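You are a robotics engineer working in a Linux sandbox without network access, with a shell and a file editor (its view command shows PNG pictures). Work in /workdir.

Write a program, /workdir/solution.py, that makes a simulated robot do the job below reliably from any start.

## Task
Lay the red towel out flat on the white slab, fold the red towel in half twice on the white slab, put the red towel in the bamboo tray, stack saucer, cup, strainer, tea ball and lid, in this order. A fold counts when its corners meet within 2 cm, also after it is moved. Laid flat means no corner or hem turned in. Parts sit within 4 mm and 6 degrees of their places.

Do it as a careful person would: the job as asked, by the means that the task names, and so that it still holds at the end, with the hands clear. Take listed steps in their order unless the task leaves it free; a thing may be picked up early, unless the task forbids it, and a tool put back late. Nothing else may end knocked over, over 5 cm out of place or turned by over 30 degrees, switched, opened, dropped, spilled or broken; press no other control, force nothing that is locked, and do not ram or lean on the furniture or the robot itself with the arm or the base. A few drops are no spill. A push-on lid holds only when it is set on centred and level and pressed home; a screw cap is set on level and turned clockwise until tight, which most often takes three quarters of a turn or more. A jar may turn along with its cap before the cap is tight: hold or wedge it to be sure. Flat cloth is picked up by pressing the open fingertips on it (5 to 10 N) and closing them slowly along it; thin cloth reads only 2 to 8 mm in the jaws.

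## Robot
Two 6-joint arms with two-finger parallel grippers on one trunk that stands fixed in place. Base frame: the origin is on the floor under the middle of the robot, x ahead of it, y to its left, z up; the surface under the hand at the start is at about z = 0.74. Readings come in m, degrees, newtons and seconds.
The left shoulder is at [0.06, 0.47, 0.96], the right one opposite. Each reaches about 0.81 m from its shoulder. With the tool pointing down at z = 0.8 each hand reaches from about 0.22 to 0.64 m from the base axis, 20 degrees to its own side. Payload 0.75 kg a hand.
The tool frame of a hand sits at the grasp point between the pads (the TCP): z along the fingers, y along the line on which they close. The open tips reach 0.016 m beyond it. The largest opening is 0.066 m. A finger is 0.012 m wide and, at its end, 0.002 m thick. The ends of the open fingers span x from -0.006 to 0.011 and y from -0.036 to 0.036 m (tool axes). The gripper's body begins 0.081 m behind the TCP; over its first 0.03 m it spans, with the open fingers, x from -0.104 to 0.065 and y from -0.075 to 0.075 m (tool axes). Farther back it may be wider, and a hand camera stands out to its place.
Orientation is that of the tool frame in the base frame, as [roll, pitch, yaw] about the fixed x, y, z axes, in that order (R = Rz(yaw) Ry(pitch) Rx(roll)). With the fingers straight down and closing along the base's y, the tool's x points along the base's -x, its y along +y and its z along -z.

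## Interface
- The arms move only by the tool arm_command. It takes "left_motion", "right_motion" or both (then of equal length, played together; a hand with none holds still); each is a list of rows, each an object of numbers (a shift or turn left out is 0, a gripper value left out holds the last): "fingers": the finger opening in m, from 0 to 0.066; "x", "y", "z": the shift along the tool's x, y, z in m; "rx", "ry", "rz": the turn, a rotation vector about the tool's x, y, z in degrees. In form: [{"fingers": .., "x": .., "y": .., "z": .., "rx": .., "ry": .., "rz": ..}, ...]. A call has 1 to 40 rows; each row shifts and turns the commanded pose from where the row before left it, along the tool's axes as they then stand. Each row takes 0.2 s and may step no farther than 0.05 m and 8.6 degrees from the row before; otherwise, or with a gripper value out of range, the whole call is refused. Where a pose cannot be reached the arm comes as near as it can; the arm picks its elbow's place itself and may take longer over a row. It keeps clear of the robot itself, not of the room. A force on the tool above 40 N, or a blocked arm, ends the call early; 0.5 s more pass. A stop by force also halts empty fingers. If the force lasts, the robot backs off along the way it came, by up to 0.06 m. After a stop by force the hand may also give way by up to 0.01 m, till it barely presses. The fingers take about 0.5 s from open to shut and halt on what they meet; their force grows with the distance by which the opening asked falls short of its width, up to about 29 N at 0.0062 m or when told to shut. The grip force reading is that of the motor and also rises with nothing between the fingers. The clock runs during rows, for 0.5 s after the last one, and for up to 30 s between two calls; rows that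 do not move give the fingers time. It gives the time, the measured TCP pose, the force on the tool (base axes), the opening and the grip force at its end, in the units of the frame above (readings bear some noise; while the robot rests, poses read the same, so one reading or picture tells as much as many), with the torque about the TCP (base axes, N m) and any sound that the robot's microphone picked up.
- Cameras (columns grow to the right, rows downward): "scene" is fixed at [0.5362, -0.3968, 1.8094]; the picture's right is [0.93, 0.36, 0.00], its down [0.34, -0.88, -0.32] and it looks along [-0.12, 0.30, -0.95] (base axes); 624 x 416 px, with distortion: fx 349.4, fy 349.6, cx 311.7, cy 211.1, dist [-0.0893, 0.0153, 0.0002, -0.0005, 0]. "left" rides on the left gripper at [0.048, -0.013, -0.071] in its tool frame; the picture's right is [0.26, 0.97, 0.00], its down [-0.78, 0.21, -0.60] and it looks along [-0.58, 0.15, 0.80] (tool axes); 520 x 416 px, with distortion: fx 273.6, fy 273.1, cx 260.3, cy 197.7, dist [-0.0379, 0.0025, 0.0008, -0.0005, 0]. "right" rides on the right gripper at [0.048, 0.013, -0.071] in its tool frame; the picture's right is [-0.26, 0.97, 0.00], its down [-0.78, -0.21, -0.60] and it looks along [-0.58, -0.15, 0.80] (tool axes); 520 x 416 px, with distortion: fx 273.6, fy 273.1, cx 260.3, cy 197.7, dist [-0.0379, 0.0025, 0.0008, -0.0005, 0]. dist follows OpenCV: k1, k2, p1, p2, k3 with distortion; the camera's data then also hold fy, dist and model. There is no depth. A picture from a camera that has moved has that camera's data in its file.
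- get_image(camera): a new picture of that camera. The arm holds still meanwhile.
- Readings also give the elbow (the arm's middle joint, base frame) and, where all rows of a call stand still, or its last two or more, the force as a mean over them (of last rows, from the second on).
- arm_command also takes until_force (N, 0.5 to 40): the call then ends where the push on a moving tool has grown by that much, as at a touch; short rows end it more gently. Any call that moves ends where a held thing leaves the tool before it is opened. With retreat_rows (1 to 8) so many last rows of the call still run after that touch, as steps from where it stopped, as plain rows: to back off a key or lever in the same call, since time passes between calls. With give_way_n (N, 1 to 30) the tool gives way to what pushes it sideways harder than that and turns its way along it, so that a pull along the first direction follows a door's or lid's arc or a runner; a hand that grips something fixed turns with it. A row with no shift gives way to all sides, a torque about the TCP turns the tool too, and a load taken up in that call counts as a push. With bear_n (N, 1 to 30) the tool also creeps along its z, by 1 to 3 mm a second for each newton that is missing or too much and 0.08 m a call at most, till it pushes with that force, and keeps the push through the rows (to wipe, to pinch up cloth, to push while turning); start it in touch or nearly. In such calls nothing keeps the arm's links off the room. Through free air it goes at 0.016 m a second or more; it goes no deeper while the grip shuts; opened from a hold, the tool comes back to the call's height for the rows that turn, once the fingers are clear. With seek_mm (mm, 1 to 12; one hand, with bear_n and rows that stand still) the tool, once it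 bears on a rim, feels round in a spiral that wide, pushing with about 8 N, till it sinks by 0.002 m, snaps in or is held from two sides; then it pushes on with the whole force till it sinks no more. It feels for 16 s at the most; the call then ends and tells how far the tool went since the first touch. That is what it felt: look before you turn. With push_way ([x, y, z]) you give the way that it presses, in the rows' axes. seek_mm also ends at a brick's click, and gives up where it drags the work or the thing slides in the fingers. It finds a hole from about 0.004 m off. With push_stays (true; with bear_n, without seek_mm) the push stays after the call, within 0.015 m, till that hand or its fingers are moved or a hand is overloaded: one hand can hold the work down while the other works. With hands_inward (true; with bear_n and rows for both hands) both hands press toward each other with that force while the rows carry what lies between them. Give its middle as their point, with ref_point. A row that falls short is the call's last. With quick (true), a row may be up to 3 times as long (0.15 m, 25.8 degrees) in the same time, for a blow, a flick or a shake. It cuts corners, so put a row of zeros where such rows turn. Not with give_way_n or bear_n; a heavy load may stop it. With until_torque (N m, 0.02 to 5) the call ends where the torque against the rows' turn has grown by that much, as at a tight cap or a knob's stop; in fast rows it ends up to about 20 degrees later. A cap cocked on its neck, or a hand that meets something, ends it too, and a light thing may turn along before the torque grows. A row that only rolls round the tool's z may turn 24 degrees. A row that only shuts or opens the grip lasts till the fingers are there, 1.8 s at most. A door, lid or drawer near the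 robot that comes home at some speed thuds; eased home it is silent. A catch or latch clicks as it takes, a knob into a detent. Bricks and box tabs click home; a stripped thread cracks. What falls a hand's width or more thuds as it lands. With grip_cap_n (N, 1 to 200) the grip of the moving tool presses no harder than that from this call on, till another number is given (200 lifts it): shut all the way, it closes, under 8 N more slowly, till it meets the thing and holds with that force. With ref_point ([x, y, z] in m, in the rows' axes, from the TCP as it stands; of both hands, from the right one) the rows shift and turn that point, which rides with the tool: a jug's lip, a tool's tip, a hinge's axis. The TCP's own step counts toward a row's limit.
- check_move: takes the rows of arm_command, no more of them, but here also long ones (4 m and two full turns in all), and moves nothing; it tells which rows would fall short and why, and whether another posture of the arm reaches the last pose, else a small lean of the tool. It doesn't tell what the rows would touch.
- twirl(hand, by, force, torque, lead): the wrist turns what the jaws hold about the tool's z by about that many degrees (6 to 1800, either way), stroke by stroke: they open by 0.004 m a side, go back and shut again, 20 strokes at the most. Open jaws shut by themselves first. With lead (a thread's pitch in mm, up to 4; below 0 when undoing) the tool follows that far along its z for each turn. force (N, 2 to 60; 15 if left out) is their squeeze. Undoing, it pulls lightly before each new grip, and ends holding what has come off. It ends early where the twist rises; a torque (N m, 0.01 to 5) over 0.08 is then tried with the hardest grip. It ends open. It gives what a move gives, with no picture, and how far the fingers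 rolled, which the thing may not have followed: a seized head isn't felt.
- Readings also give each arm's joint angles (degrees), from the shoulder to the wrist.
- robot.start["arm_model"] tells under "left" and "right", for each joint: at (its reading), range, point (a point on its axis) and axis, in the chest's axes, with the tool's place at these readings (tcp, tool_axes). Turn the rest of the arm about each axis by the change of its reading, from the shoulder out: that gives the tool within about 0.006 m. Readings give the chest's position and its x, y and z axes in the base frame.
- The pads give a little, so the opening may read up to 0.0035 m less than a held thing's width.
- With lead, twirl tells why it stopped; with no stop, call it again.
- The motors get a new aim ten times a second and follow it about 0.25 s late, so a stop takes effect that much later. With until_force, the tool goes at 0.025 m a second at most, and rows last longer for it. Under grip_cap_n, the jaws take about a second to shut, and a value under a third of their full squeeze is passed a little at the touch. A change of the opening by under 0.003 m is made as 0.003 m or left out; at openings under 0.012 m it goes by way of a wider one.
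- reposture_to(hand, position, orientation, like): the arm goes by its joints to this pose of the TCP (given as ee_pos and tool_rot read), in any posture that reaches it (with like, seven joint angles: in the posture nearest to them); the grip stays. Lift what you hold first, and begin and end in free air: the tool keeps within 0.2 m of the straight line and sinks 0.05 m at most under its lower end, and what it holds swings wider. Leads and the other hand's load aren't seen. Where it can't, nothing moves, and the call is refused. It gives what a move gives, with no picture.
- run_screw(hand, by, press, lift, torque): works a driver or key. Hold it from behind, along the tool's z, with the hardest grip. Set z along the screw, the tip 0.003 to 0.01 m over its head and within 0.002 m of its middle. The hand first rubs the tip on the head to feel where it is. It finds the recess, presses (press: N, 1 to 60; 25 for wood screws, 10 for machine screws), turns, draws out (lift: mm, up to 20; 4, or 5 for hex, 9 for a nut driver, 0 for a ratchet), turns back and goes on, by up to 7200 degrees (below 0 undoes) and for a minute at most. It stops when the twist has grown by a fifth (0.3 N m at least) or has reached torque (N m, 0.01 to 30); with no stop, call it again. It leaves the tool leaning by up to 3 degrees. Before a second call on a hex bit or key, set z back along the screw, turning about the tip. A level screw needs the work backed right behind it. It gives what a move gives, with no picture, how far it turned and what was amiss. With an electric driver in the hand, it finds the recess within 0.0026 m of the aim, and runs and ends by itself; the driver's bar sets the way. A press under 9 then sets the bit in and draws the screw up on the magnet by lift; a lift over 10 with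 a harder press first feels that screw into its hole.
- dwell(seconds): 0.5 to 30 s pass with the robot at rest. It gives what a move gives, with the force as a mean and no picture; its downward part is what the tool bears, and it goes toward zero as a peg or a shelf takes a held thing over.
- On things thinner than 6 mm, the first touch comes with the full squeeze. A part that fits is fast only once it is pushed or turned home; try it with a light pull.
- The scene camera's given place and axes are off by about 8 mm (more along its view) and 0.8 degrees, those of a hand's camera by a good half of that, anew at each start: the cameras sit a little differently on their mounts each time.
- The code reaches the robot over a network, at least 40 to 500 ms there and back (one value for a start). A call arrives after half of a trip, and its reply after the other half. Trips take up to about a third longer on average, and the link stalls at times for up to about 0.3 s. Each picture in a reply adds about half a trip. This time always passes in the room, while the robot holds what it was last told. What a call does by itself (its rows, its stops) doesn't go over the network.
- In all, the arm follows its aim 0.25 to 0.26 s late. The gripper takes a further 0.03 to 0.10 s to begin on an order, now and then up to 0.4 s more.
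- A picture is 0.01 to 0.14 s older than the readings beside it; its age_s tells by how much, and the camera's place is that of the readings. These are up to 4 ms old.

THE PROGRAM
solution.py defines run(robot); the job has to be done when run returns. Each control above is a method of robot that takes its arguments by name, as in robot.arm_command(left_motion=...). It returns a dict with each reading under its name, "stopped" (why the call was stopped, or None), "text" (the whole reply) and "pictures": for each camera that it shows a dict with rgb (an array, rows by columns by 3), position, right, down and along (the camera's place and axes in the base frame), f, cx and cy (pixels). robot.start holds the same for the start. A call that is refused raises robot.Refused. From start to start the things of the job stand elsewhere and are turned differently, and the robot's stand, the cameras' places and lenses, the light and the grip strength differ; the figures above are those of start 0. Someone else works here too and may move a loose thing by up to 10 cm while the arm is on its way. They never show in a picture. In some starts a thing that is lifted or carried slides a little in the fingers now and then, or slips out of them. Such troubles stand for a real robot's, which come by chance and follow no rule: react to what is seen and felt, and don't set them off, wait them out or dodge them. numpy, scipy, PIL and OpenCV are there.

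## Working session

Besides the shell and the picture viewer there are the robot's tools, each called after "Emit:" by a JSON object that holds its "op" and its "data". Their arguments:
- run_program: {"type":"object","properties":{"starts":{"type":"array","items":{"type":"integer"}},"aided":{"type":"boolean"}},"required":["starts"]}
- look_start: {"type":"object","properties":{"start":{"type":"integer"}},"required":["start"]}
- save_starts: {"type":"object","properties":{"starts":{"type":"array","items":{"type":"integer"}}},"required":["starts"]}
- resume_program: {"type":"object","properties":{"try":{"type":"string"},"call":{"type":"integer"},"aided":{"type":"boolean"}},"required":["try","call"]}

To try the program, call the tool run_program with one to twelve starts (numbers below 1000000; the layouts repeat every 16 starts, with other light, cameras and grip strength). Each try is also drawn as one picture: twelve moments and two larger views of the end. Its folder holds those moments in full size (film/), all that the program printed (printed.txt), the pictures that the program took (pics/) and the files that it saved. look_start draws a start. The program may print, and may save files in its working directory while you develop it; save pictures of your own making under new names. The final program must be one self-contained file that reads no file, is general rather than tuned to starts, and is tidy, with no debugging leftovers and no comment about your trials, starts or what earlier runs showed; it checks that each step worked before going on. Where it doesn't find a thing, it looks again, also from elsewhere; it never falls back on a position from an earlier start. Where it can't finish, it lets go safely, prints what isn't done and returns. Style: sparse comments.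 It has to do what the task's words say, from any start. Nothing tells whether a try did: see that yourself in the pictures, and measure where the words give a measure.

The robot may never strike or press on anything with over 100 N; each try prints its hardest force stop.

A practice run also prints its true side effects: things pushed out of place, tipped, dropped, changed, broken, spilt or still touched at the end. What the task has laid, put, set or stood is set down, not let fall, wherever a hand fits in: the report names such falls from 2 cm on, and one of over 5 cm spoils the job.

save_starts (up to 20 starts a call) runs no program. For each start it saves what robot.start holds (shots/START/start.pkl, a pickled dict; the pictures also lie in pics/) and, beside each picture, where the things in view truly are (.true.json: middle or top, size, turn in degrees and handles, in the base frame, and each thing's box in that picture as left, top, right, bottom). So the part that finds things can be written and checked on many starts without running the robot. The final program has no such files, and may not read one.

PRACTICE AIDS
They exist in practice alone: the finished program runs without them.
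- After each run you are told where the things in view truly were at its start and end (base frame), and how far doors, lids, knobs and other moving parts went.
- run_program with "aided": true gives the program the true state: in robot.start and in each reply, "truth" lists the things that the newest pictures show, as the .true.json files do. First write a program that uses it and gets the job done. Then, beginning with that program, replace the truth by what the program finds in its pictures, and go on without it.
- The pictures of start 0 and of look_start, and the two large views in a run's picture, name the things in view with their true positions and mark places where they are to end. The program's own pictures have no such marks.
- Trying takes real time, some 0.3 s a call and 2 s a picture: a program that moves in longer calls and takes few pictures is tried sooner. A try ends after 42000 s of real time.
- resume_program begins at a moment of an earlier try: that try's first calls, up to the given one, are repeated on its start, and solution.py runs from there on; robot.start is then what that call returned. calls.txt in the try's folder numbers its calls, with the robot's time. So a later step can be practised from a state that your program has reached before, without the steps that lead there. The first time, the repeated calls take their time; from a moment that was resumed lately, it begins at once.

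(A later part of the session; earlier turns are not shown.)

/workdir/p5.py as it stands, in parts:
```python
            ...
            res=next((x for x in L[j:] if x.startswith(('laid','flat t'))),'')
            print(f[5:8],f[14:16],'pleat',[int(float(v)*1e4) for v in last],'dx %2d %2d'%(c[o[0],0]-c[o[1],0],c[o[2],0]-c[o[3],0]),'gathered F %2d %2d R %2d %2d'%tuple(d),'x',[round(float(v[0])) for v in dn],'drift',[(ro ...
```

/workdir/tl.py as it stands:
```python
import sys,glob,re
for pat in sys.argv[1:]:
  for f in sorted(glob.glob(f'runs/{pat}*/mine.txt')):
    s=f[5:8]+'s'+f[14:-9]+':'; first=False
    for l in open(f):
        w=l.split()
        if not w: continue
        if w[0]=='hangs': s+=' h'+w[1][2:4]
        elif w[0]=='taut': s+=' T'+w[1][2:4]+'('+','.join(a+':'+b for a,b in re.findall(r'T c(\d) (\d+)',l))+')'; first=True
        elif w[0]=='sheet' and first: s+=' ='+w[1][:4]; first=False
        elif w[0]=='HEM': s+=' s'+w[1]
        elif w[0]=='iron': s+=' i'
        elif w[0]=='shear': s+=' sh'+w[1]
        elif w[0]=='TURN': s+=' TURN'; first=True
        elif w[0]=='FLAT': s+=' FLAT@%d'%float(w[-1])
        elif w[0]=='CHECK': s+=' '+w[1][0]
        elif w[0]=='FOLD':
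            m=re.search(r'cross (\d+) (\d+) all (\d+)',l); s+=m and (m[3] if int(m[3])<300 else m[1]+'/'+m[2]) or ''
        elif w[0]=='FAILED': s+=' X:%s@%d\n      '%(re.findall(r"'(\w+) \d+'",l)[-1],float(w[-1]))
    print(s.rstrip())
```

Emit:
{"op": "run_program", "data": {"starts": [104,105,106,107,108,109,110,111,112,113,114,95], "aided": true}}

```text
start 104: the program ran to its end; ended at 894 s after 467 calls; force stops 0; side effects: none; picture: runs/177_start104/film.png
truly, at the start (base frame, m): red towel middle [0.578, 0.054, 0.761], its own corners [[0.61, 0.162, 0.741], [0.527, 0.043, 0.741], [0.551, -0.066, 0.741], [0.642, 0.111, 0.741]], 19% lying open; white slab top [0.498, -0.07, 0.74], turned -90.0 degrees; towel tray top [0.456, -0.425, 0.746], turned -86.0 degrees; green saucer middle [0.426, 0.22, 0.757], turned -86.0 degrees; green tea cup middle [0.51, 0.302, 0.783], turned -86.0 degrees; tea strainer middle [0.544, 0.209, 0.771], turned -86.0 degrees; pressed tea ball middle [0.631, 0.216, 0.762], turned -87.0 degrees; green cup lid middle [0.612, 0.305, 0.766], turned -86.0 degrees
truly, at the end (base frame, m): red towel middle [0.4, -0.068, 0.742], its own corners [[0.463, 0.13, 0.741], [0.461, -0.265, 0.741], [0.459, -0.263, 0.752], [0.464, 0.128, 0.743]], 52% lying open; white slab top [0.498, -0.07, 0.74], turned -90.0 degrees; towel tray top [0.458, -0.426, 0.746], turned -88.0 degrees; green saucer middle [0.426, 0.22, 0.757], turned -86.0 degrees; green tea cup middle [0.51, 0.302, 0.783], turned -86.0 degrees; tea strainer middle [0.544, 0.209, 0.771], turned -86.0 degrees; pressed tea ball middle [0.631, 0.216, 0.762], turned -87.0 degrees; green cup lid middle [0.612, 0.305, 0.766], turned -86.0 degrees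; bamboo tray middle [0.458, -0.426, 0.751], turned -88.0 degrees
Not done: folding the towel into the tray (it did not come out neatly folded).
RESULT t=892 pairs 395 391 cross 3 11 all 395 [[34, 559, 1], [11, 165, 1], [9, 167, 12], [35, 557, 3]]

start 105: the program ran to its end; ended at 788 s after 483 calls; force stops 2, the hardest at 57 N; side effects: none; picture: runs/177_start105/film.png
truly, at the start (base frame, m): red towel middle [0.563, 0.052, 0.76], its own corners [[0.603, 0.163, 0.741], [0.512, 0.047, 0.741], [0.54, -0.07, 0.741], [0.663, 0.089, 0.741]], 22% lying open; white slab top [0.448, -0.02, 0.74], turned -90.0 degrees; towel tray top [0.435, -0.298, 0.746], turned -84.0 degrees; green saucer middle [0.303, 0.278, 0.757], turned -137.0 degrees; green tea cup middle [0.668, 0.216, 0.773], turned -141.0 degrees; tea strainer middle [0.464, 0.261, 0.771], turned 169.0 degrees; pressed tea ball middle [0.53, 0.27, 0.762], turned -87.0 degrees; green cup lid middle [0.551, 0.356, 0.766], turned -88.0 degrees; tea board middle [0.415, 0.309, 0.747], turned -86.0 degrees; bamboo tray middle [0.435, -0.298, 0.751], turned -84.0 degrees
truly, at the end (base frame, m): red towel middle [0.451, -0.084, 0.742], its own corners [[0.65, -0.04, 0.743], [0.302, -0.209, 0.748], [0.3, -0.208, 0.742], [0.655, -0.037, 0.741]], 50% lying open; white slab top [0.448, -0.02, 0.74], turned -90.0 degrees; towel tray top [0.441, -0.301, 0.746], turned -86.0 degrees; green saucer middle [0.303, 0.278, 0.757], turned -137.0 degrees; green tea cup middle [0.668, 0.216, 0.773], turned -141.0 degrees; tea strainer middle [0.464, 0.261, 0.771], turned 169.0 degrees; pressed tea ball middle [0.53, 0.27, 0.762], turned -87.0 degrees; green cup lid middle [0.551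, 0.356, 0.766], turned -88.0 degrees; tea board middle [0.415, 0.309, 0.747], turned -86.0 degrees; bamboo tray middle [0.441, -0.301, 0.751], turned -86.0 degrees
Not done: folding the towel into the tray (it did not come out neatly folded).
RESULT t=785 pairs 387 394 cross 6 6 all 394 [[238, 238, 3], [-125, 104, 8], [-126, 105, 2], [243, 241, 1]]

start 106: the program ran to its end; ended at 956 s after 521 calls; force stops 0; side effects: none; picture: runs/177_start106/film.png
truly, at the start (base frame, m): red towel middle [0.554, 0.105, 0.76], its own corners [[0.548, 0.225, 0.74], [0.489, 0.09, 0.741], [0.607, 0.009, 0.741], [0.583, 0.228, 0.741]], 27% lying open; white slab top [0.448, -0.02, 0.74], turned -90.0 degrees; towel tray top [0.421, -0.305, 0.746], turned -81.0 degrees; green saucer middle [0.315, 0.262, 0.758], turned -87.0 degrees; green tea cup middle [0.4, 0.342, 0.783], turned -87.0 degrees; tea strainer middle [0.49, 0.325, 0.772], turned -34.0 degrees; pressed tea ball middle [0.52, 0.254, 0.763], turned -97.0 degrees; green cup lid middle [0.747, 0.298, 0.756], turned -51.0 degrees; tea board middle [0.405, 0.295, 0.748], turned -87.0 degrees; bamboo tray middle [0.421, -0.305, 0.751], turned -81.0 degrees
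truly, at the end (base frame, m): red towel middle [0.399, -0.082, 0.744], its own corners [[0.479, -0.002, 0.741], [0.485, 0.0, 0.745], [0.515, -0.062, 0.75], [0.487, -0.025, 0.741]], 30% lying open; white slab top [0.448, -0.02, 0.74], turned -90.0 degrees; towel tray top [0.428, -0.307, 0.746], turned -83.0 degrees; green saucer middle [0.302, 0.256, 0.757], turned -93.0 degrees; green tea cup middle [0.396, 0.326, 0.783], turned -93.0 degrees; tea strainer middle [0.484, 0.3, 0.771], turned -40.0 degrees; pressed tea ball middle [0.506, 0.226, 0.762], turned -72.0 degrees; green cup lid middle [0.747, 0.298, 0.756], turned -51.0 degrees; bamboo tray middle [0.428, -0.307, 0.751], turned -83.0 degrees; tea board middle [0.396, 0.279, 0.747], turned -93.0 degrees
Not done: folding the towel into the tray (it did not come out neatly folded).
RESULT t=953 pairs 7 47 cross 24 69 all 71 [[104, 292, 1], [110, 293, 5], [130, 227, 10], [108, 268, 1]]

start 107: the program ran to its end; ended at 1108 s after 556 calls; force stops 0; side effects: none; picture: runs/177_start107/film.png
truly, at the start (base frame, m): red towel middle [0.598, 0.093, 0.761], its own corners [[0.636, 0.204, 0.742], [0.543, 0.086, 0.741], [0.574, -0.04, 0.741], [0.655, 0.157, 0.741]], 24% lying open; white slab top [0.498, 0.03, 0.74], turned -90.0 degrees; towel tray top [0.462, -0.335, 0.746], turned -120.0 degrees; green saucer middle [0.381, 0.341, 0.757], turned -93.0 degrees; green tea cup middle [0.542, 0.432, 0.783], turned -154.0 degrees; tea strainer middle [0.497, 0.316, 0.771], turned -93.0 degrees; pressed tea ball middle [0.584, 0.312, 0.762], turned -94.0 degrees; green cup lid middle [0.676, 0.446, 0.756], turned -137.0 degrees; tea board middle [0.474, 0.365, 0.747],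 turned -93.0 degrees; bamboo tray middle [0.462, -0.335, 0.751], turned -120.0 degrees
truly, at the end (base frame, m): red towel middle [0.423, 0.063, 0.743], its own corners [[0.495, 0.125, 0.747], [0.555, -0.132, 0.741], [0.28, -0.114, 0.747], [0.318, 0.242, 0.764]], 86% lying open; white slab top [0.498, 0.03, 0.74], turned -90.0 degrees; towel tray top [0.47, -0.342, 0.746], turned -121.0 degrees; green saucer middle [0.381, 0.341, 0.757], turned -93.0 degrees; green tea cup middle [0.542, 0.432, 0.783], turned -154.0 degrees; tea strainer middle [0.497, 0.316, 0.771], turned -93.0 degrees; pressed tea ball middle [0.584, 0.312, 0.762], turned -94.0 degrees; green cup lid middle [0.676, 0.446, 0.756], turned -137.0 degrees; bamboo tray middle [0.47, -0.342, 0.751], turned -121.0 degrees; tea board middle [0.474, 0.365, 0.747], turned -93.0 degrees
Not done: folding the towel into the tray (it did not come out neatly folded).
RESULT t=1106 pairs 264 358 cross 213 276 all 443 [[-204, 417, 7], [-25, 223, 1], [-273, 103, 7], [-416, 431, 24]]

start 108: the program crashed; ended at 153 s after 90 calls; force stops 0; side effects: none; picture: runs/177_start108/film.png
truly, at the start (base frame, m): red towel middle [0.618, 0.201, 0.761], its own corners [[0.659, 0.314, 0.742], [0.565, 0.208, 0.742], [0.622, 0.094, 0.741], [0.7, 0.2, 0.741]], 23% lying open; white slab top [0.448, 0.08, 0.74], turned -90.0 degrees; towel tray top [0.447, -0.323, 0.746], turned -94.0 degrees; green saucer middle [0.302, 0.358, 0.757], turned 30.0 degrees; green tea cup middle [0.543, 0.446, 0.783], turned 84.0 degrees; tea strainer middle [0.41, 0.458, 0.771], turned 114.0 degrees; pressed tea ball middle [0.546, 0.358, 0.762], turned -81.0 degrees; green cup lid middle [0.697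, 0.316, 0.756], turned -29.0 degrees; tea board middle [0.427, 0.386, 0.747], turned -80.0 degrees; bamboo tray middle [0.447, -0.323, 0.751], turned -94.0 degrees
truly, at the end (base frame, m): red towel middle [0.618, 0.201, 0.761], its own corners [[0.659, 0.314, 0.742], [0.565, 0.208, 0.742], [0.622, 0.094, 0.741], [0.7, 0.2, 0.741]], 23% lying open; white slab top [0.448, 0.08, 0.74], turned -90.0 degrees; towel tray top [0.447, -0.323, 0.746], turned -94.0 degrees; green saucer middle [0.302, 0.358, 0.757], turned 30.0 degrees; green tea cup middle [0.543, 0.446, 0.783], turned 84.0 degrees; tea strainer middle [0.41, 0.458, 0.771], turned 114.0 degrees; pressed tea ball middle [0.546, 0.358, 0.762], turned -81.0 degrees; green cup lid middle [0.697, 0.316, 0.756], turned -29.0 degrees; tea board middle [0.427, 0.386, 0.747], turned -80.0 degrees; bamboo tray middle [0.447, -0.323, 0.751], turned -94.0 degrees
Not done: finding the slab, and with it the whole job (the cameras could not be matched to the slab).
Traceback (most recent call last):
  File "solution.py", line 2313, in run
    finally: save(start=robot.start, start0=rig.start0, state=keep(rig))
                                                              ~~~~^^^^^
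  File "solution.py", line 764, in keep
    return dict(border=rig.border, table=rig.table, slab=rig.slab, slab_yaw=rig.slab_yaw, scene=rig.scene, hands={h.name: (h.offset, h.shift, h.mount, h.fingers) for h in rig.hands},
                                                                                                                                                       ^^^^^^^^^
AttributeError: 'Hand' object has no attribute 'fingers'

start 109: the program ran to its end; ended at 1027 s after 509 calls; force stops 0; side effects: none; picture: runs/177_start109/film.png
truly, at the start (base frame, m): red towel middle [0.619, 0.116, 0.763], its own corners [[0.619, 0.231, 0.741], [0.567, 0.093, 0.742], [0.647, 0.005, 0.741], [0.64, 0.203, 0.741]], 22% lying open; white slab top [0.498, 0.03, 0.74], turned -90.0 degrees; towel tray top [0.5, -0.37, 0.746], turned -73.0 degrees; green saucer middle [0.343, 0.299, 0.757], turned 68.0 degrees; green tea cup middle [0.471, 0.422, 0.783], turned -90.0 degrees; tea strainer middle [0.498, 0.327, 0.771], turned -90.0 degrees; pressed tea ball middle [0.585, 0.327, 0.762], turned -91.0 degrees; green cup lid middle [0.692, 0.299, 0.756], turned 114.0 degrees; tea board middle [0.473, 0.375, 0.747], turned -90.0 degrees
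truly, at the end (base frame, m): red towel middle [0.49, -0.095, 0.742], its own corners [[0.374, -0.268, 0.744], [0.684, -0.024, 0.741], [0.681, -0.021, 0.751], [0.375, -0.269, 0.746]], 52% lying open; white slab top [0.498, 0.03, 0.74], turned -90.0 degrees; towel tray top [0.502, -0.375, 0.746], turned -76.0 degrees; green saucer middle [0.343, 0.299, 0.757], turned 68.0 degrees; green tea cup middle [0.471, 0.422, 0.783], turned -90.0 degrees; tea strainer middle [0.498, 0.327, 0.771], turned -90.0 degrees; pressed tea ball middle [0.585, 0.327, 0.762], turned -91.0 degrees; green cup lid middle [0.692, 0.299, 0.756], turned 114.0 degrees; tea board middle [0.473, 0.375, 0.747], turned -90.0 degrees; bamboo tray middle [0.502, -0.375, 0.751], turned -76.0 degrees
Not done: folding the towel into the tray (it did not come out neatly folded).
RESULT t=1024 pairs 395 394 cross 2 11 all 395 [[-96, 134, 4], [268, 285, 1], [266, 288, 11], [-96, 133, 6]]

start 110: the program ran to its end; ended at 819 s after 492 calls; force stops 0; side effects: none; picture: runs/177_start110/film.png
truly, at the start (base frame, m): red towel middle [0.556, 0.089, 0.761], its own corners [[0.548, 0.211, 0.742], [0.506, 0.069, 0.741], [0.584, -0.026, 0.741], [0.62, 0.194, 0.741]], 25% lying open; white slab top [0.448, -0.02, 0.74], turned -90.0 degrees; towel tray top [0.449, -0.399, 0.746], turned -77.0 degrees; green saucer middle [0.31, 0.285, 0.757], turned -88.0 degrees; green tea cup middle [0.424, 0.307, 0.783], turned -13.0 degrees; tea strainer middle [0.705, 0.229, 0.761], turned 41.0 degrees; pressed tea ball middle [0.515, 0.273, 0.762], turned -89.0 degrees; green cup lid middle [0.534, 0.367, 0.766], turned 127.0 degrees; tea board middle [0.401, 0.316, 0.747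], turned -88.0 degrees
truly, at the end (base frame, m): red towel middle [0.414, -0.042, 0.742], its own corners [[0.304, -0.211, 0.744], [0.602, 0.022, 0.743], [0.606, 0.028, 0.741], [0.308, -0.208, 0.741]], 51% lying open; white slab top [0.448, -0.02, 0.74], turned -90.0 degrees; towel tray top [0.445, -0.408, 0.746], turned -79.0 degrees; green saucer middle [0.31, 0.285, 0.757], turned -88.0 degrees; green tea cup middle [0.424, 0.307, 0.783], turned -13.0 degrees; tea strainer middle [0.705, 0.229, 0.761], turned 41.0 degrees; pressed tea ball middle [0.515, 0.273, 0.762], turned -89.0 degrees; green cup lid middle [0.534, 0.367, 0.766], turned 127.0 degrees; bamboo tray middle [0.445, -0.408, 0.751], turned -79.0 degrees; tea board middle [0.401, 0.316, 0.747], turned -88.0 degrees
Not done: folding the towel into the tray (it did not come out neatly folded).
RESULT t=817 pairs 378 380 cross 6 7 all 385 [[-104, 219, 4], [236, 384, 3], [241, 389, 1], [-100, 221, 1]]

start 111: the program ran to its end; ended at 919 s after 433 calls; force stops 0; side effects: none; picture: runs/177_start111/film.png
truly, at the start (base frame, m): red towel middle [0.603, 0.144, 0.762], its own corners [[0.613, 0.263, 0.742], [0.553, 0.135, 0.741], [0.634, 0.024, 0.741], [0.643, 0.227, 0.741]], 22% lying open; white slab top [0.498, 0.03, 0.74], turned -90.0 degrees; towel tray top [0.483, -0.364, 0.746], turned -106.0 degrees; green saucer middle [0.391, 0.292, 0.757], turned 84.0 degrees; green tea cup middle [0.355, 0.416, 0.783], turned -65.0 degrees; tea strainer middle [0.501, 0.321, 0.771], turned -92.0 degrees; pressed tea ball middle [0.588, 0.318, 0.762], turned -94.0 degrees; green cup lid middle [0.616, 0.409, 0.766], turned 90.0 degrees; tea board middle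 [0.478, 0.37, 0.747], turned -92.0 degrees
truly, at the end (base frame, m): red towel middle [0.49, -0.094, 0.742], its own corners [[0.368, -0.257, 0.746], [0.687, -0.025, 0.741], [0.685, -0.027, 0.744], [0.364, -0.258, 0.749]], 51% lying open; white slab top [0.498, 0.03, 0.74], turned -90.0 degrees; towel tray top [0.487, -0.369, 0.746], turned -109.0 degrees; green saucer middle [0.391, 0.292, 0.757], turned 84.0 degrees; green tea cup middle [0.355, 0.416, 0.783], turned -65.0 degrees; tea strainer middle [0.501, 0.321, 0.771], turned -92.0 degrees; pressed tea ball middle [0.588, 0.318, 0.762], turned -94.0 degrees; green cup lid middle [0.616, 0.409, 0.766], turned 90.0 degrees; tea board middle [0.478, 0.37, 0.747], turned -92.0 degrees; bamboo tray middle [0.487, -0.369, 0.751], turned -109.0 degrees
Not done: folding the towel into the tray (it did not come out neatly folded).
RESULT t=915 pairs 394 396 cross 5 4 all 398 [[-144, 71, 6], [95, 385, 1], [93, 382, 4], [-148, 69, 9]]

start 112: the program ran to its end; ended at 834 s after 500 calls; force stops 0; side effects: none; picture: runs/177_start112/film.png
truly, at the start (base frame, m): red towel middle [0.526, 0.111, 0.76], its own corners [[0.582, 0.207, 0.742], [0.473, 0.121, 0.741], [0.503, -0.007, 0.741], [0.597, 0.148, 0.744]], 25% lying open; white slab top [0.448, -0.02, 0.74], turned -90.0 degrees; towel tray top [0.464, -0.36, 0.746], turned -104.0 degrees; green saucer middle [0.318, 0.258, 0.757], turned -25.0 degrees; green tea cup middle [0.421, 0.372, 0.783], turned -90.0 degrees; tea strainer middle [0.634, 0.316, 0.761], turned 72.0 degrees; pressed tea ball middle [0.535, 0.277, 0.762], turned -91.0 degrees; green cup lid middle [0.309, 0.372, 0.766], turned 86.0 degrees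; tea board middle [0.423, 0.325, 0.747], turned -90.0 degrees; bamboo tray middle [0.464, -0.36, 0.751], turned -104.0 degrees
truly, at the end (base frame, m): red towel middle [0.404, -0.068, 0.746], its own corners [[0.5, -0.007, 0.741], [0.456, 0.041, 0.748], [0.502, -0.016, 0.753], [0.513, -0.038, 0.741]], 30% lying open; white slab top [0.448, -0.02, 0.74], turned -90.0 degrees; towel tray top [0.461, -0.366, 0.746], turned -105.0 degrees; green saucer middle [0.318, 0.258, 0.757], turned -25.0 degrees; green tea cup middle [0.421, 0.372, 0.783], turned -90.0 degrees; tea strainer middle [0.634, 0.316, 0.761], turned 72.0 degrees; pressed tea ball middle [0.535, 0.277, 0.762], turned -91.0 degrees; green cup lid middle [0.309, 0.372, 0.766], turned 86.0 degrees; bamboo tray middle [0.461, -0.366, 0.751], turned -105.0 degrees; tea board middle [0.423, 0.325, 0.747], turned -90.0 degrees
Not done: folding the towel into the tray (it did not come out neatly folded).
RESULT t=832 pairs 65 27 cross 34 73 all 98 [[-56, 352, 1], [-110, 388, 8], [-51, 344, 13], [-35, 326, 1]]

start 113: the program ran to its end; ended at 811 s after 432 calls; force stops 0; side effects: none; picture: runs/177_start113/film.png
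truly, at the start (base frame, m): red towel middle [0.51, 0.071, 0.762], its own corners [[0.546, 0.179, 0.742], [0.462, 0.063, 0.741], [0.536, -0.044, 0.741], [0.604, 0.169, 0.741]], 24% lying open; white slab top [0.448, -0.02, 0.74], turned -90.0 degrees; towel tray top [0.408, -0.339, 0.746], turned -89.0 degrees; green saucer middle [0.306, 0.364, 0.757], turned -4.0 degrees; green tea cup middle [0.402, 0.37, 0.783], turned -92.0 degrees; tea strainer middle [0.427, 0.254, 0.771], turned -108.0 degrees; pressed tea ball middle [0.512, 0.271, 0.762], turned -94.0 degrees; green cup lid middle [0.548, 0.386, 0.766], turned 112.0 degrees; tea board middle [0.402, 0.323, 0.747], turned -92.0 degrees; bamboo tray middle [0.408, -0.339, 0.751], turned -89.0 degrees
truly, at the end (base frame, m): red towel middle [0.418, -0.039, 0.743], its own corners [[0.473, 0.159, 0.741], [0.475, -0.228, 0.741], [0.476, -0.237, 0.741], [0.492, 0.148, 0.741]], 51% lying open; white slab top [0.448, -0.02, 0.74], turned -90.0 degrees; towel tray top [0.411, -0.342, 0.746], turned -92.0 degrees; green saucer middle [0.306, 0.364, 0.757], turned -4.0 degrees; green tea cup middle [0.402, 0.37, 0.783], turned -92.0 degrees; tea strainer middle [0.427, 0.254, 0.771], turned -108.0 degrees; pressed tea ball middle [0.512, 0.271, 0.762], turned -94.0 degrees; green cup lid middle [0.548, 0.386, 0.766], turned 112.0 degrees; tea board middle [0.402, 0.323, 0.747], turned -92.0 degrees; bamboo tray middle [0.411, -0.342, 0.751], turned -92.0 degrees
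Not done: folding the towel into the tray (it did not come out neatly folded).
RESULT t=808 pairs 387 385 cross 22 9 all 396 [[57, 501, 1], [63, 114, 1], [64, 105, 1], [76, 490, 1]]

start 114: the program ran to its end; ended at 1276 s after 646 calls; force stops 0; side effects: towel tray was pushed out of place; picture: runs/177_start114/film.png
truly, at the start (base frame, m): red towel middle [0.595, 0.174, 0.762], its own corners [[0.614, 0.284, 0.742], [0.545, 0.157, 0.741], [0.584, 0.045, 0.741], [0.68, 0.236, 0.741]], 23% lying open; white slab top [0.448, 0.03, 0.74], turned -90.0 degrees; towel tray top [0.466, -0.365, 0.746], turned -78.0 degrees; green saucer middle [0.314, 0.348, 0.757], turned -168.0 degrees; green tea cup middle [0.676, 0.348, 0.773], turned 108.0 degrees; tea strainer middle [0.435, 0.305, 0.771], turned 163.0 degrees; pressed tea ball middle [0.535, 0.327, 0.762], turned -91.0 degrees; green cup lid middle [0.483, 0.446, 0.766], turned 3.0 degrees; tea board middle [0.423, 0.375, 0.747], turned -90.0 degrees
truly, at the end (base frame, m): red towel middle [0.407, 0.002, 0.741], its own corners [[0.283, 0.198, 0.746], [0.271, -0.184, 0.754], [0.538, -0.197, 0.741], [0.55, 0.193, 0.741]], 99% lying open; white slab top [0.448, 0.03, 0.74], turned -90.0 degrees; towel tray top [0.369, -0.516, 0.746], turned 177.0 degrees; green saucer middle [0.314, 0.348, 0.757], turned -168.0 degrees; green tea cup middle [0.676, 0.348, 0.773], turned 108.0 degrees; tea strainer middle [0.435, 0.305, 0.771], turned 163.0 degrees; pressed tea ball middle [0.535, 0.327, 0.762], turned -91.0 degrees; green cup lid middle [0.483, 0.446, 0.766], turned 3.0 degrees; tea board middle [0.423, 0.375, 0.747], turned -90.0 degrees; bamboo tray middle [0.369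, -0.516, 0.751], turned 177.0 degrees

start 95: the program ran to its end; ended at 1379 s after 741 calls; force stops 0; side effects: none; picture: runs/177_start95/film.png
truly, at the start (base frame, m): red towel middle [0.603, 0.144, 0.762], its own corners [[0.613, 0.263, 0.742], [0.553, 0.135, 0.741], [0.634, 0.024, 0.741], [0.643, 0.227, 0.741]], 22% lying open; white slab top [0.498, 0.03, 0.74], turned -90.0 degrees; towel tray top [0.483, -0.364, 0.746], turned -106.0 degrees; green saucer middle [0.391, 0.292, 0.757], turned 84.0 degrees; green tea cup middle [0.355, 0.416, 0.783], turned -65.0 degrees; tea strainer middle [0.501, 0.321, 0.771], turned -92.0 degrees; pressed tea ball middle [0.588, 0.318, 0.762], turned -94.0 degrees; green cup lid middle [0.616, 0.409, 0.766], turned 90.0 degrees; tea board middle [0.478, 0.37, 0.747], turned -92.0 degrees; bamboo tray middle [0.483, -0.364, 0.751], turned -106.0 degrees
truly, at the end (base frame, m): red towel middle [0.488, -0.096, 0.742], its own corners [[0.367, -0.26, 0.753], [0.683, -0.028, 0.744], [0.683, -0.025, 0.743], [0.368, -0.256, 0.741]], 51% lying open; white slab top [0.498, 0.03, 0.74], turned -90.0 degrees; towel tray top [0.488, -0.368, 0.746], turned -108.0 degrees; green saucer middle [0.391, 0.292, 0.757], turned 84.0 degrees; green tea cup middle [0.355, 0.416, 0.783], turned -65.0 degrees; tea strainer middle [0.501, 0.321, 0.771], turned -92.0 degrees; pressed tea ball middle [0.588, 0.318, 0.762], turned -94.0 degrees; green cup lid middle [0.616, 0.409, 0.766], turned 90.0 degrees; tea board middle [0.478, 0.37, 0.747], turned -92.0 degrees; bamboo tray middle [0.488, -0.368, 0.751], turned -108.0 degrees
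Not done: folding the towel into the tray (it did not come out neatly folded).
RESULT t=1376 pairs 392 391 cross 13 3 all 394 [[-144, 68, 13], [95, 379, 4], [94, 382, 3], [-144, 72, 1]]
```

```bash
cd /workdir; python3 tl.py 177; grep -h FAILED runs/177*/mine.txt | cut -c1-190; grep -h "!!" runs/177*/mine.txt | cut -c1-150 | head; python3 p5.py 177
```

```text
177s104: h43 T43(0:24,2:13) T32(0:24,1:15) =0.89 s6 s0 X:ease@222
       h45 T38(3:15,1:26) h38 T36(3:15,1:33) h39 T40(3:28,1:31) T31(3:28,2:31) =0.88 s6 s2 s1 i s3 TURN =0.88 s6 s2 s2 i i i i sh3(1) sh-2(-3) FLAT@827 T2/10 X:ease@861
       X:put_towel_away@868
177s105: h45 T43(0:30,2:21) T31(3:33,2:21) =0.87 s6 s2 s3 TURN =0.85 s6 s2 i i i s2 i i i i sh-4(-6) FLAT@447 T5/7 X:ease@488
       TURN =0.88 s6 s2 i i i s2 i i sh1(3) sh-3(-1) FLAT@712 T5/5 X:ease@754
       X:put_towel_away@761
177s106: h36 T34(2:95,0:22) h38 T43(2:20,0:21) T31(1:31,0:21) =0.84 s6 s2 s2 i s2 i s1 TURN =0.90 s6 s2 i s3 i i sh1(1) sh-5(-4) FLAT@591 T10/6 X:second_fold@671
       TURN =0.88 s6 s1 i i sh-4(-5) FLAT@821 T4/12 F71 X:folded@927
       X:put_towel_away@929
177s107: h41 T43(0:27,2:16) T34(3:14,2:16) =0.87 s6 s2 i i sh4(7) sh2(5) sh3(5) FLAT@297 T6/9 X:send@346
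       X:ease@358
       X:ease@375
       h42 T35(0:79,2:9) h38 T35(3:34,2:6) h38 T34(3:31,2:2) h33 T35(3:44,2:3) h36 T37(3:56,1:8) T31(3:10,1:8) =0.39 X:flatten@717
       h37 T38(3:76,1:27) h45 T40(3:19,1:26) h45 T42(3:19,1:24) T30(3:18,2:9) =0.69 s6 s1 s0 s4 s5 s1 s3 X:flatten@1082
       X:put_towel_away@1084
177s108: X:calibrate@33
       X:calibrate@70
       X:calibrate@107
       X:calibrate@144
177s109: h22 h45 T42(1:25,3:23) T32(1:25,0:24) =0.85 s6 s1 s2 i i sh-4(-4) FLAT@357 T6/7 X:send@408
       X:ease@422
       TURN =0.90 s6 s2 i i sh2(3) sh-2(-0) FLAT@621 T14/7 X:send@677
       X:ease@690
       h41 T38(2:71,0:15) h42 T43(2:31,0:15) T34(1:5,0:16) =1.00 i i sh0(-1) sh-2(-3) FLAT@943 T3/11 X:send@995
       X:put_towel_away@998
177s110: h44 T43(0:19,2:42) T32(3:4,2:44) =0.99 i i i s2 i i sh7(8) sh2(4) sh-1(2) FLAT@324 T7/7 F156 X:folded@428
       h43 T38(2:27,0:49) h45 T42(2:25,0:33) T33(2:25,3:29) =0.90 s6 i s1 i i sh-5(-5) FLAT@712 T7/5 X:second_fold@786
       X:put_towel_away@794
177s111: h37 T36(2:87,0:26) h45 T43(2:28,0:26) T33(1:11,0:26) =0.88 s6 s1 i i sh8(6) sh1(2) sh-2(-1) FLAT@428 T5/5 X:send@484
       X:ease@499
       X:ease@519
       h38 T35(2:92,3:25) h40 T43(1:19,3:20) T33(1:19,0:8) =0.90 s6 s1 i i sh-4(-4) FLAT@827 T5/5 X:send@885
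       X:put_towel_away@888
177s112: h43 T42(0:26,2:26) T29(3:7,2:27) =0.90 s2 s3 s1 s3 TURN =0.87 s6 s2 i i i i sh2(1) sh-2(-2) FLAT@391 T4/5 F27 X:folded@487
       h42 T43(1:29,3:54) T32(1:28,0:26) =0.87 s6 s1 i i sh-5(-4) FLAT@706 T8/5 F98 X:folded@808
       X:put_towel_away@810
177s113: h42 T42(3:17,1:25) T30(0:15,1:26) =0.87 s6 i s2 i i sh-4(-3) FLAT@318 F5/4 X:folded@352
       TURN =0.90 s6 s1 i s3 i i i sh-5(-6) FLAT@573 F2/32 X:folded@602
       TURN =0.89 s6 s2 i i sh-6(-4) FLAT@743 F22/9 X:folded@778
       X:put_towel_away@781
177s114: h45 T42(2:13,0:20) T31(2:12,3:24) =0.85 s6 s1 i s1 i s1 i s2 s2 TURN =0.87 s6 s1 i i sh-0(0) sh-5(-2) FLAT@547 T8/9 T24 F32 X:folded@693
       h44 T37(0:26,2:53) h44 T42(0:25,2:18) T31(0:25,1:13) =0.68 s6 TURN =0.90 s6 s1 s3 TURN =0.84 s6 s2 i i i s2 i i i
177s95: h22 h39 T36(2:22,3:19) h40 T41(2:26,0:37) T31(1:18,0:37) =0.84 s6 s2 s1 s3 TURN =0.88 s6 i i s2 i i sh1(1) sh-1(-1) FLAT@544 F12/43 X:folded@572
       TURN X:turn_over@647
       =1.05 TURN X:turn_over@720
       =0.51 h40 T38(2:16,0:86) h41 T35(2:19,3:18) h45 T43(1:19,3:19) T31(1:19,0:15) =0.86 s6 s1 s3 TURN =0.84 s6 s6 s2 i i i i sh3(1) sh1(-1) sh-2(-4) FLAT@1304 T8/3 X:send@1351
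       X:put_towel_away@1353
FAILED Trouble('the left hand does not reach [ 0.59 -0.06  0.75]') ['flatten 1577', 'smooth 1538', 'sweep_out 1400', 'sweep 1385', 'pose 1382', 'ease 184'] 222.1
FAILED Trouble('the left hand does not reach [ 0.6  -0.01  0.74]') ['second_fold 1693', 'turn_strip 1034', 'slide 1022', 'poses 1017', 'ease 184'] 861.4
FAILED Trouble('it did not come out neatly folded') ['put_towel_away 2256'] 868.2
FAILED Trouble('the left hand does not reach [ 0.61 -0.03  0.76]') ['second_fold 1693', 'turn_strip 1034', 'slide 1020', 'poses 1017', 'ease 184'] 488.4
FAILED Trouble('the left hand does not reach [ 0.58 -0.05  0.76]') ['second_fold 1693', 'turn_strip 1034', 'slide 1020', 'poses 1017', 'ease 184'] 754.7
FAILED Trouble('it did not come out neatly folded') ['put_towel_away 2256'] 761.8
FAILED Slip() ['second_fold 1699'] 671.5
FAILED Slip() ['second_fold 1713', 'folded 1673'] 927.6
FAILED Trouble('it did not come out neatly folded') ['put_towel_away 2256'] 929.9
FAILED Trouble('the hands would meet') ['second_fold 1696', 'pinch 1076', 'move 1066', 'go 268', 'send 738', 'send 228'] 346.5
FAILED Trouble('the left hand does not reach [ 0.59 -0.01  0.74]') ['flatten 1570', 'turn_strip 1034', 'slide 1021', 'poses 1017', 'ease 184'] 358.4
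FAILED Trouble('the left hand does not reach [ 0.59 -0.01  0.74]') ['flatten 1570', 'turn_strip 1034', 'slide 1021', 'poses 1017', 'ease 184'] 375.6
FAILED Slip() ['flatten 1582'] 717.2
FAILED Slip() ['flatten 1582'] 1082.1
FAILED Trouble('it did not come out neatly folded') ['put_towel_away 2256'] 1084.6
FAILED Trouble('the cameras could not be matched to the slab') ['survey 543', 'calibrate 508'] 33.3
FAILED Trouble('the cameras could not be matched to the slab') ['survey 543', 'calibrate 508'] 70.2
FAILED Trouble('the cameras could not be matched to the slab') ['survey 543', 'calibrate 508'] 107.3
FAILED Trouble('the cameras could not be matched to the slab') ['survey 543', 'calibrate 508'] 144.4
FAILED Trouble('the hands would meet') ['second_fold 1696', 'pinch 1076', 'move 1066', 'go 268', 'send 738', 'send 228'] 408.7
FAILED Trouble('the left hand does not reach [ 0.59 -0.01  0.74]') ['flatten 1570', 'turn_strip 1034', 'slide 1021', 'poses 1017', 'ease 184'] 422.5
FAILED Trouble('the hands would meet') ['second_fold 1696', 'pinch 1076', 'move 1066', 'go 268', 'send 738', 'send 228'] 677.3
FAILED Trouble('the left hand does not reach [ 0.6  -0.01  0.74]') ['flatten 1570', 'turn_strip 1034', 'slide 1021', 'poses 1017', 'ease 184'] 690.6
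FAILED Trouble('the hands would meet') ['second_fold 1696', 'pinch 1076', 'move 1066', 'go 268', 'send 738', 'send 228'] 995.8
FAILED Trouble('it did not come out neatly folded') ['put_towel_away 2256'] 998.4
FAILED Slip() ['second_fold 1713', 'folded 1673'] 428.5
FAILED Slip() ['second_fold 1699'] 786.4
FAILED Trouble('it did not come out neatly folded') ['put_towel_away 2256'] 794.1
FAILED Trouble('the hands would meet') ['second_fold 1696', 'pinch 1076', 'move 1066', 'go 268', 'send 738', 'send 228'] 484.7
FAILED Trouble('the left hand does not reach [ 0.59 -0.01  0.73]') ['flatten 1570', 'turn_strip 1034', 'slide 1021', 'poses 1017', 'ease 184'] 499.7
FAILED Trouble('the left hand does not reach [ 0.59 -0.01  0.73]') ['flatten 1570', 'turn_strip 1034', 'slide 1021', 'poses 1017', 'ease 184'] 519.6
FAILED Trouble('the hands would meet') ['second_fold 1696', 'pinch 1076', 'move 1066', 'go 268', 'send 738', 'send 228'] 885.3
FAILED Trouble('it did not come out neatly folded') ['put_towel_away 2256'] 888.3
FAILED Slip() ['second_fold 1713', 'folded 1673'] 487.4
FAILED Slip() ['second_fold 1713', 'folded 1673'] 808.8
FAILED Trouble('it did not come out neatly folded') ['put_towel_away 2256'] 810.9
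FAILED Slip() ['first_fold 1685', 'folded 1673'] 352.4
FAILED Slip() ['first_fold 1685', 'folded 1673'] 602.9
FAILED Slip() ['first_fold 1685', 'folded 1673'] 778.8
FAILED Trouble('it did not come out neatly folded') ['put_towel_away 2256'] 781.5
FAILED Slip() ['stow 1742', 'folded 1673'] 693.5
FAILED Slip() ['first_fold 1685', 'folded 1673'] 572.8
FAILED Slip() ['flatten 1571', 'turn_over 1549'] 647.1
FAILED Slip() ['flatten 1571', 'turn_over 1549'] 720.3
FAILED Trouble('the hands would meet') ['second_fold 1696', 'pinch 1076', 'move 1066', 'go 268', 'send 738', 'send 228'] 1351.5
FAILED Trouble('it did not come out neatly folded') ['put_towel_away 2256'] 1353.7
!! call not played 486.7 stopped in row 3 (left hand): the force on the tool passed its limit at 46 N (the readings are from after the stop); the comm
!! call not played 753.2 stopped in row 3 (left hand): the force on the tool passed its limit at 57 N (the readings are from after the stop); the comm
!! hands -4 mm apart 346.5
!! hands -19 mm apart 408.7
!! hands -19 mm apart 677.3
!! hands -17 mm apart 995.8
!! hands 12 mm apart 394.9
!! hands 12 mm apart 395.7
!! hands -14 mm apart 484.7
!! hands -17 mm apart 885.3
177 10 pleat [21, 21] dx  0  6 gathered F 29 23 R 25 26 x [0, -1] drift [(13, 6, -3, -4), (14, 14, 1, 2)] gap [0, 23] -
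177 10 pleat [21, 21] dx  0  5 gathered F 29 25 R 38 33 x [1, -2] drift [(12, 4, -2, -5), (14, 12, 2, 1)] gap [33, 69] 72Traceback (most recent call last):
  File "/workdir/p5.py", line 15, in <module>
    dr=[x for x in L[i:j] if 'drifted' in x][0]; dr=re.findall(r'\(([\d.]+), np.float64\(([-\d.]+)\), array\(\[(.*?)\]',dr)
       ~~~~~~~~~~~~~~~~~~~~~~~~~~~~~~~~~~~~~^^^
IndexError: list index out of range
```

```bash
cd /workdir; sed -i "s/            dr=\[x for x in L\[i:j\] if 'drifted' in x\]\[0\]/            if not any('drifted' in x for x in L[i:j]): continue\n            dr=[x for x in L[i:j] if 'drifted' in x][-1]/; s/print(f\[5:8\],f\[14:16\]/print(f[5:8],f[14:-9]/" p5.py; python3 p5.py 173 174 175 176 177; cat hq.py
```

```text
173 80 pleat [20, 20] dx -1 -1 gathered F 20 21 R 22 22 x [-2, -1] drift [(13, 9, -4, -3), (14, 10, 5, 0)] gap [31, 36] 12
173 81 pleat [21, 21] dx  3  5 gathered F 20 20 R 30 25 x [-2, -1] drift [(14, 6, -2, -3), (14, 10, 0, -1)] gap [31, 34] 56
173 81 pleat [22, 21] dx  2  2 gathered F 20 18 R 33 33 x [-1, -1] drift [(13, 10, -5, -2), (14, 9, 2, -4)] gap [20, 30] -
173 81 pleat [21, 20] dx  2  5 gathered F 15 15 R 26 26 x [1, -2] drift [(14, 7, -2, -7), (14, 7, 5, -5)] gap [35, 62] -
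173 82 pleat [22, 22] dx  0  4 gathered F 16 15 R 21 21 x [0, -3] drift [(14, 7, -1, -6), (14, 11, 2, -2)] gap [34, 47] 16
173 83 pleat [23, 21] dx -2  3 gathered F 17 18 R 18 19 x [0, -1] drift [(14, 6, -3, -6), (12, 7, 3, 0)] gap [30, 35] 20
173 84 pleat [22, 19] dx  2 -1 gathered F 15 14 R 24 24 x [1, -2] drift [(14, 7, 0, -5), (14, 10, 3, -4)] gap [19, 63] -
173 84 pleat [22, 22] dx -3  4 gathered F 18 18 R 21 22 x [1, -2] drift [(13, 9, 0, -6), (14, 8, 0, -3)] gap [26, 37] -
173 85 pleat [22, 22] dx -3 -15 gathered F 19 19 R 19 19 x [-1, -5] drift [(14, 9, -4, -6), (13, 8, -2, 2)] gap [30, 22] -
173 85 pleat [22, 22] dx  0  2 gathered F 20 19 R 25 25 x [0, -1] drift [(13, 8, -1, -4), (13, 10, 3, 0)] gap [30, 41] 12
173 86 pleat [22, 22] dx  0  5 gathered F 20 21 R 24 24 x [0, -1] drift [(14, 6, -2, -7), (14, 11, 1, 0)] gap [28, 34] -
173 86 pleat [19, 19] dx -5  3 gathered F 19 20 R 19 19 x [-1, -1] drift [(14, 9, -1, -2), (13, 14, 2, 0)] gap [37, 25] 25
173 87 pleat [21, 21] dx  3  2 gathered F 19 18 R 21 22 x [1, -1] drift [(13, 9, -2, -4), (15, 11, 1, -3)] gap [34, 52] 13
173 88 pleat [21, 19] dx  0  4 gathered F 17 16 R 28 27 x [0, -1] drift [(14, 9, 0, -2), (13, 11, 2, -2)] gap [32, 40] 16
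173 89 pleat [22, 20] dx  8  5 gathered F 22 21 R 20 19 x [-1, 0] drift [(14, 7, -3, -4), (14, 12, 1, 0)] gap [23, 28] -
173 90 pleat [22, 22] dx  4  8 gathered F 14 12 R 15 15 x [0, -4] drift [(12, 10, -4, -4), (15, 11, 0, -1)] gap [19, 16] -
173 90 pleat [22, 22] dx  0  7 gathered F 27 22 R 20 21 x [-1, 0] drift [(13, 6, -5, -5), (15, 9, 4, -4)] gap [19, 30] -
173 91 pleat [21, 23] dx -3 -1 gathered F 15 13 R 23 21 x [1, -4] drift [(13, 6, 1, -5), (14, 9, 0, 1)] gap [28, 32] 43
174 100 pleat [20, 20] dx  1  7 gathered F 30 18 R 31 28 x [0, 2] drift [(13, 6, -1, -3), (13, 12, 5, -4)] gap [28, 32] 132
174 100 pleat [20, 20] dx  6  4 gathered F 16 16 R 23 23 x [2, -1] drift [(13, 7, 0, -4), (13, 10, 2, 0)] gap [40, 42] 13
174 101 pleat [22, 22] dx -2  6 gathered F 20 20 R 35 27 x [-1, -3] drift [(13, 8, -4, -4), (14, 7, 0, 0)] gap [39, 34] 50
174 101 pleat [22, 22] dx -3  0 gathered F 15 16 R 36 26 x [-1, -2] drift [(14, 7, 2, -8), (14, 7, 4, 0)] gap [36, 57] 38
174 101 pleat [22, 22] dx  3  3 gathered F 19 17 R 29 29 x [0, -2] drift [(12, 8, -3, -6), (13, 7, 2, -3)] gap [37, 23] 125
174 102 pleat [20, 20] dx -1  3 gathered F 16 16 R 26 26 x [-1, -1] drift [(13, 6, -2, -6), (14, 9, 3, -1)] gap [33, 36] 13
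174 103 pleat [21, 21] dx -3 -1 gathered F 15 16 R 17 18 x [-1, -3] drift [(15, 9, -3, -6), (14, 11, 0, -6)] gap [25, 21] 102
174 103 pleat [21, 21] dx  2 11 gathered F 18 16 R 30 32 x [0, -4] drift [(14, 10, -1, -4), (14, 11, 1, 0)] gap [32, 28] 106
174 103 pleat [21, 21] dx -1  3 gathered F 11 12 R 25 27 x [1, -1] drift [(13, 6, -1, -6), (13, 11, 2, -1)] gap [0, 25] -
174 103 pleat [21, 21] dx -1  2 gathered F 19 19 R 19 20 x [1, -1] drift [(13, 8, -1, -4), (13, 14, -1, -2)] gap [28, 40] 16
174 92 pleat [22, 22] dx -1  1 gathered F 19 20 R 25 25 x [0, 0] drift [(13, 7, -3, -4), (14, 12, 1, 0)] gap [28, 38] 14
174 92 pleat [20, 22] dx -4  0 gathered F 19 18 R 25 25 x [-2, -1] drift [(14, 9, -3, -4), (13, 10, 2, 0)] gap [28, 40] 22
174 93 pleat [22, 22] dx  1  5 gathered F 26 20 R 21 22 x [0, -2] drift [(13, 6, -3, -5), (13, 10, 2, -1)] gap [0, 22] -
174 93 pleat [22, 22] dx -3  2 gathered F 19 19 R 19 20 x [0, -2] drift [(12, 10, -1, -4), (14, 10, 2, -3)] gap [27, 31] 48
174 94 pleat [22, 22] dx  5  5 gathered F 16 14 R 26 26 x [0, 0] drift [(13, 8, -3, -3), (12, 10, 5, -1)] gap [28, 37] 20
174 94 pleat [22, 22] dx -5  3 gathered F 19 20 R 28 27 x [0, -1] drift [(14, 10, -4, -4), (14, 12, 3, 2)] gap [35, 33] 31
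174 94 pleat [20, 22] dx  4  5 gathered F 19 18 R 22 22 x [-1, -3] drift [(13, 10, -4, -5), (14, 9, 3, -3)] gap [33, 37] 22
174 96 pleat [22, 22] dx  2  7 gathered F 17 18 R 27 28 x [0, -2] drift [(13, 9, -3, -3), (13, 11, 4, 1)] gap [19, 23] 157
174 96 pleat [22, 22] dx  6  5 gathered F 18 17 R 23 23 x [-2, -4] drift [(14, 10, -4, 0), (14, 11, 1, -4)] gap [32, 22] 127
174 96 pleat [22, 22] dx  3  3 gathered F 17 15 R 34 33 x [0, -4] drift [(14, 6, -1, -2), (14, 10, 2, 0)] gap [38, 36] 19
174 97 pleat [21, 21] dx  1  3 gathered F 29 32 R 22 21 x [0, -1] drift [(14, 7, -3, -4), (14, 10, 1, -3)] gap [18, 32] 225
174 97 pleat [21, 23] dx  6  4 gathered F 22 22 R 21 21 x [2, -2] drift [(13, 9, 1, -4), (14, 11, 1, -3)] gap [23, 23] 152
174 98 pleat [22, 22] dx  1  0 gathered F 17 17 R 39 37 x [0, 1] drift [(13, 8, -8, -3), (14, 11, 6, 2)] gap [19, 22] 293
174 99 pleat [22, 22] dx  6  4 gathered F 18 12 R 32 29 x [0, -4] drift [(13, 8, -2, -7), (12, 8, 2, -3)] gap [0, 23] -
174 99 pleat [22, 22] dx -1  3 gathered F 17 15 R 25 26 x [0, -4] drift [(12, 8, -3, -2), (14, 6, 2, -3)] gap [34, 22] 119
174 99 pleat [22, 22] dx  1  2 gathered F 15 16 R 24 23 x [-1, -1] drift [(14, 5, -4, -4), (13, 11, 3, -2)] gap [41, 57] 17
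import pickle,cv2,sys,os,glob
from mont import mont
ims=[];lab=[]
for r in sys.argv[1:]:
  for f in sorted(glob.glob(f'runs/{r}*/log.pkl')):
    D=pickle.load(open(f,'rb'))
    for i,d in enumerate(D['pics']):
        if d['cam']==os.environ.get('CAM','right') and d['tag'] in os.environ.get('T','seg,raised,freed').split(','):
            ims.append(cv2.imdecode(d['pic']['rgb'],1)[::-1,::-1,::-1][130:416,70:470].copy());lab.append('%s #%d %s'%(f[5:8]+'s'+f[14:-8],i,d['tag']))
mont(ims,'v/m.png',int(os.environ.get('C',5)),float(os.environ.get('S',0.9)),labels=lab)Traceback (most recent call last):
  File "/workdir/p5.py", line 11, in <module>
    fl=[x for x in L[:i] if x.startswith('flat t')][-1]; top=[k for k in range(4) if g(fl)[k,0]<0]; c=g(l); p=g(L[j])
       ~~~~~~~~~~~~~~~~~~~~~~~~~~~~~~~~~~~~~~~~~~~~^^^^
IndexError: list index out of range
```

```bash
cd /workdir; python3 p5.py 177; T=laid,FOLD2 python3 d3.py 177; grep -h "down left" runs/177_start1{06,10,12,14}/mine.txt | awk '$NF>28'; T="seg,half shut,raised" C=4 S=0.95 python3 hq.py 177_start110 177_start112 177_start114
```

```text
177 106 pleat [21, 21] dx  0  6 gathered F 29 23 R 25 26 x [0, -1] drift [(13, 6, -3, -4), (14, 14, 1, 2)] gap [0, 23] -
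177 106 pleat [21, 21] dx  0  5 gathered F 29 25 R 38 33 x [1, -2] drift [(12, 4, -2, -5), (14, 12, 2, 1)] gap [33, 69] 72
177 110 pleat [23, 23] dx -7 -1 gathered F 14 14 R 37 33 x [0, 0] drift [(14, 6, 1, -7), (14, 11, 3, -1)] gap [34, 27] 161
177 110 pleat [23, 23] dx  8  4 gathered F 19 17 R 29 28 x [-2, -2] drift [(17, 7, -3, -3), (14, 9, 4, 2)] gap [34, 114] -
177 112 pleat [22, 22] dx -2  4 gathered F 18 19 R 36 29 x [0, -2] drift [(14, 6, -2, -6), (13, 12, 2, 4)] gap [27, 41] 31
177 112 pleat [20, 20] dx  5  3 gathered F 33 34 R 23 20 x [-2, 1] drift [(14, 2, -4, 1), (13, 2, -2, 0)] gap [27, 31] 98
177 114 pleat [20, 20] dx -5  4 gathered F 43 45 R 34 35 x [0, -1] drift [(12, 0, 1, -5), (14, 3, 3, -1)] gap [36, 40] 24
== laid x [-164. -184. -190. -156.] y [73. 39. 31. 87.] z [1. 2. 5. 8.] all [72, 161, 31, 98, 24]
   177s106  -161 -178 -183 -134 |    70   55   59  111 |     1    1    3    9 | 72  hands [0, -56, 19] [0, 52, 23] 0.003 0.0043
   177s110  -162 -207 -212 -149 |    67  -54  -47   97 |     1    1    1    2 | 161  hands [0, -55, 20] [-3, 48, 17] 0.003 0.0027
   177s112  -169 -177 -182 -159 |    68   65   62   81 |     1    7    8    1 | 31  hands [-2, -52, 20] [-11, 46, 17] 0.0029 0.0036
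   177s112  -165 -186 -207 -180 |    77   51  -11   55 |     1    1    8   13 | 98  hands [-5, -56, 10] [-3, 44, 12] 0.0025 0.0023
   177s114  -161 -173 -167 -160 |    82   76   90   93 |     1    2    7   13 | 24  hands [-13, -55, 17] [-4, 46, 17] 0.0036 0.0036
== FOLD2 x [ -95. -101.  -95.  -79.] y [64. 60. 73. 80.] z [ 7.  8. 13. 19.] all [32]
   177s114   -95 -101  -95  -79 |    64   60   73   80 |     7    8   13   19 | 32 
   down left [0.2 2.4 6.4] tilt 33
   down left [1.4 2.1 7.9] tilt 33
   down left [-0.1  1.9  6.4] tilt 33
   down left [-1.7  1.7  5.4] tilt 33
   down left [0.2 0.9 5.9] tilt 32
   down left [-1.7  1.2  0.5] tilt 32
   down left [-0.1 -1.   1.3] tilt 32
```

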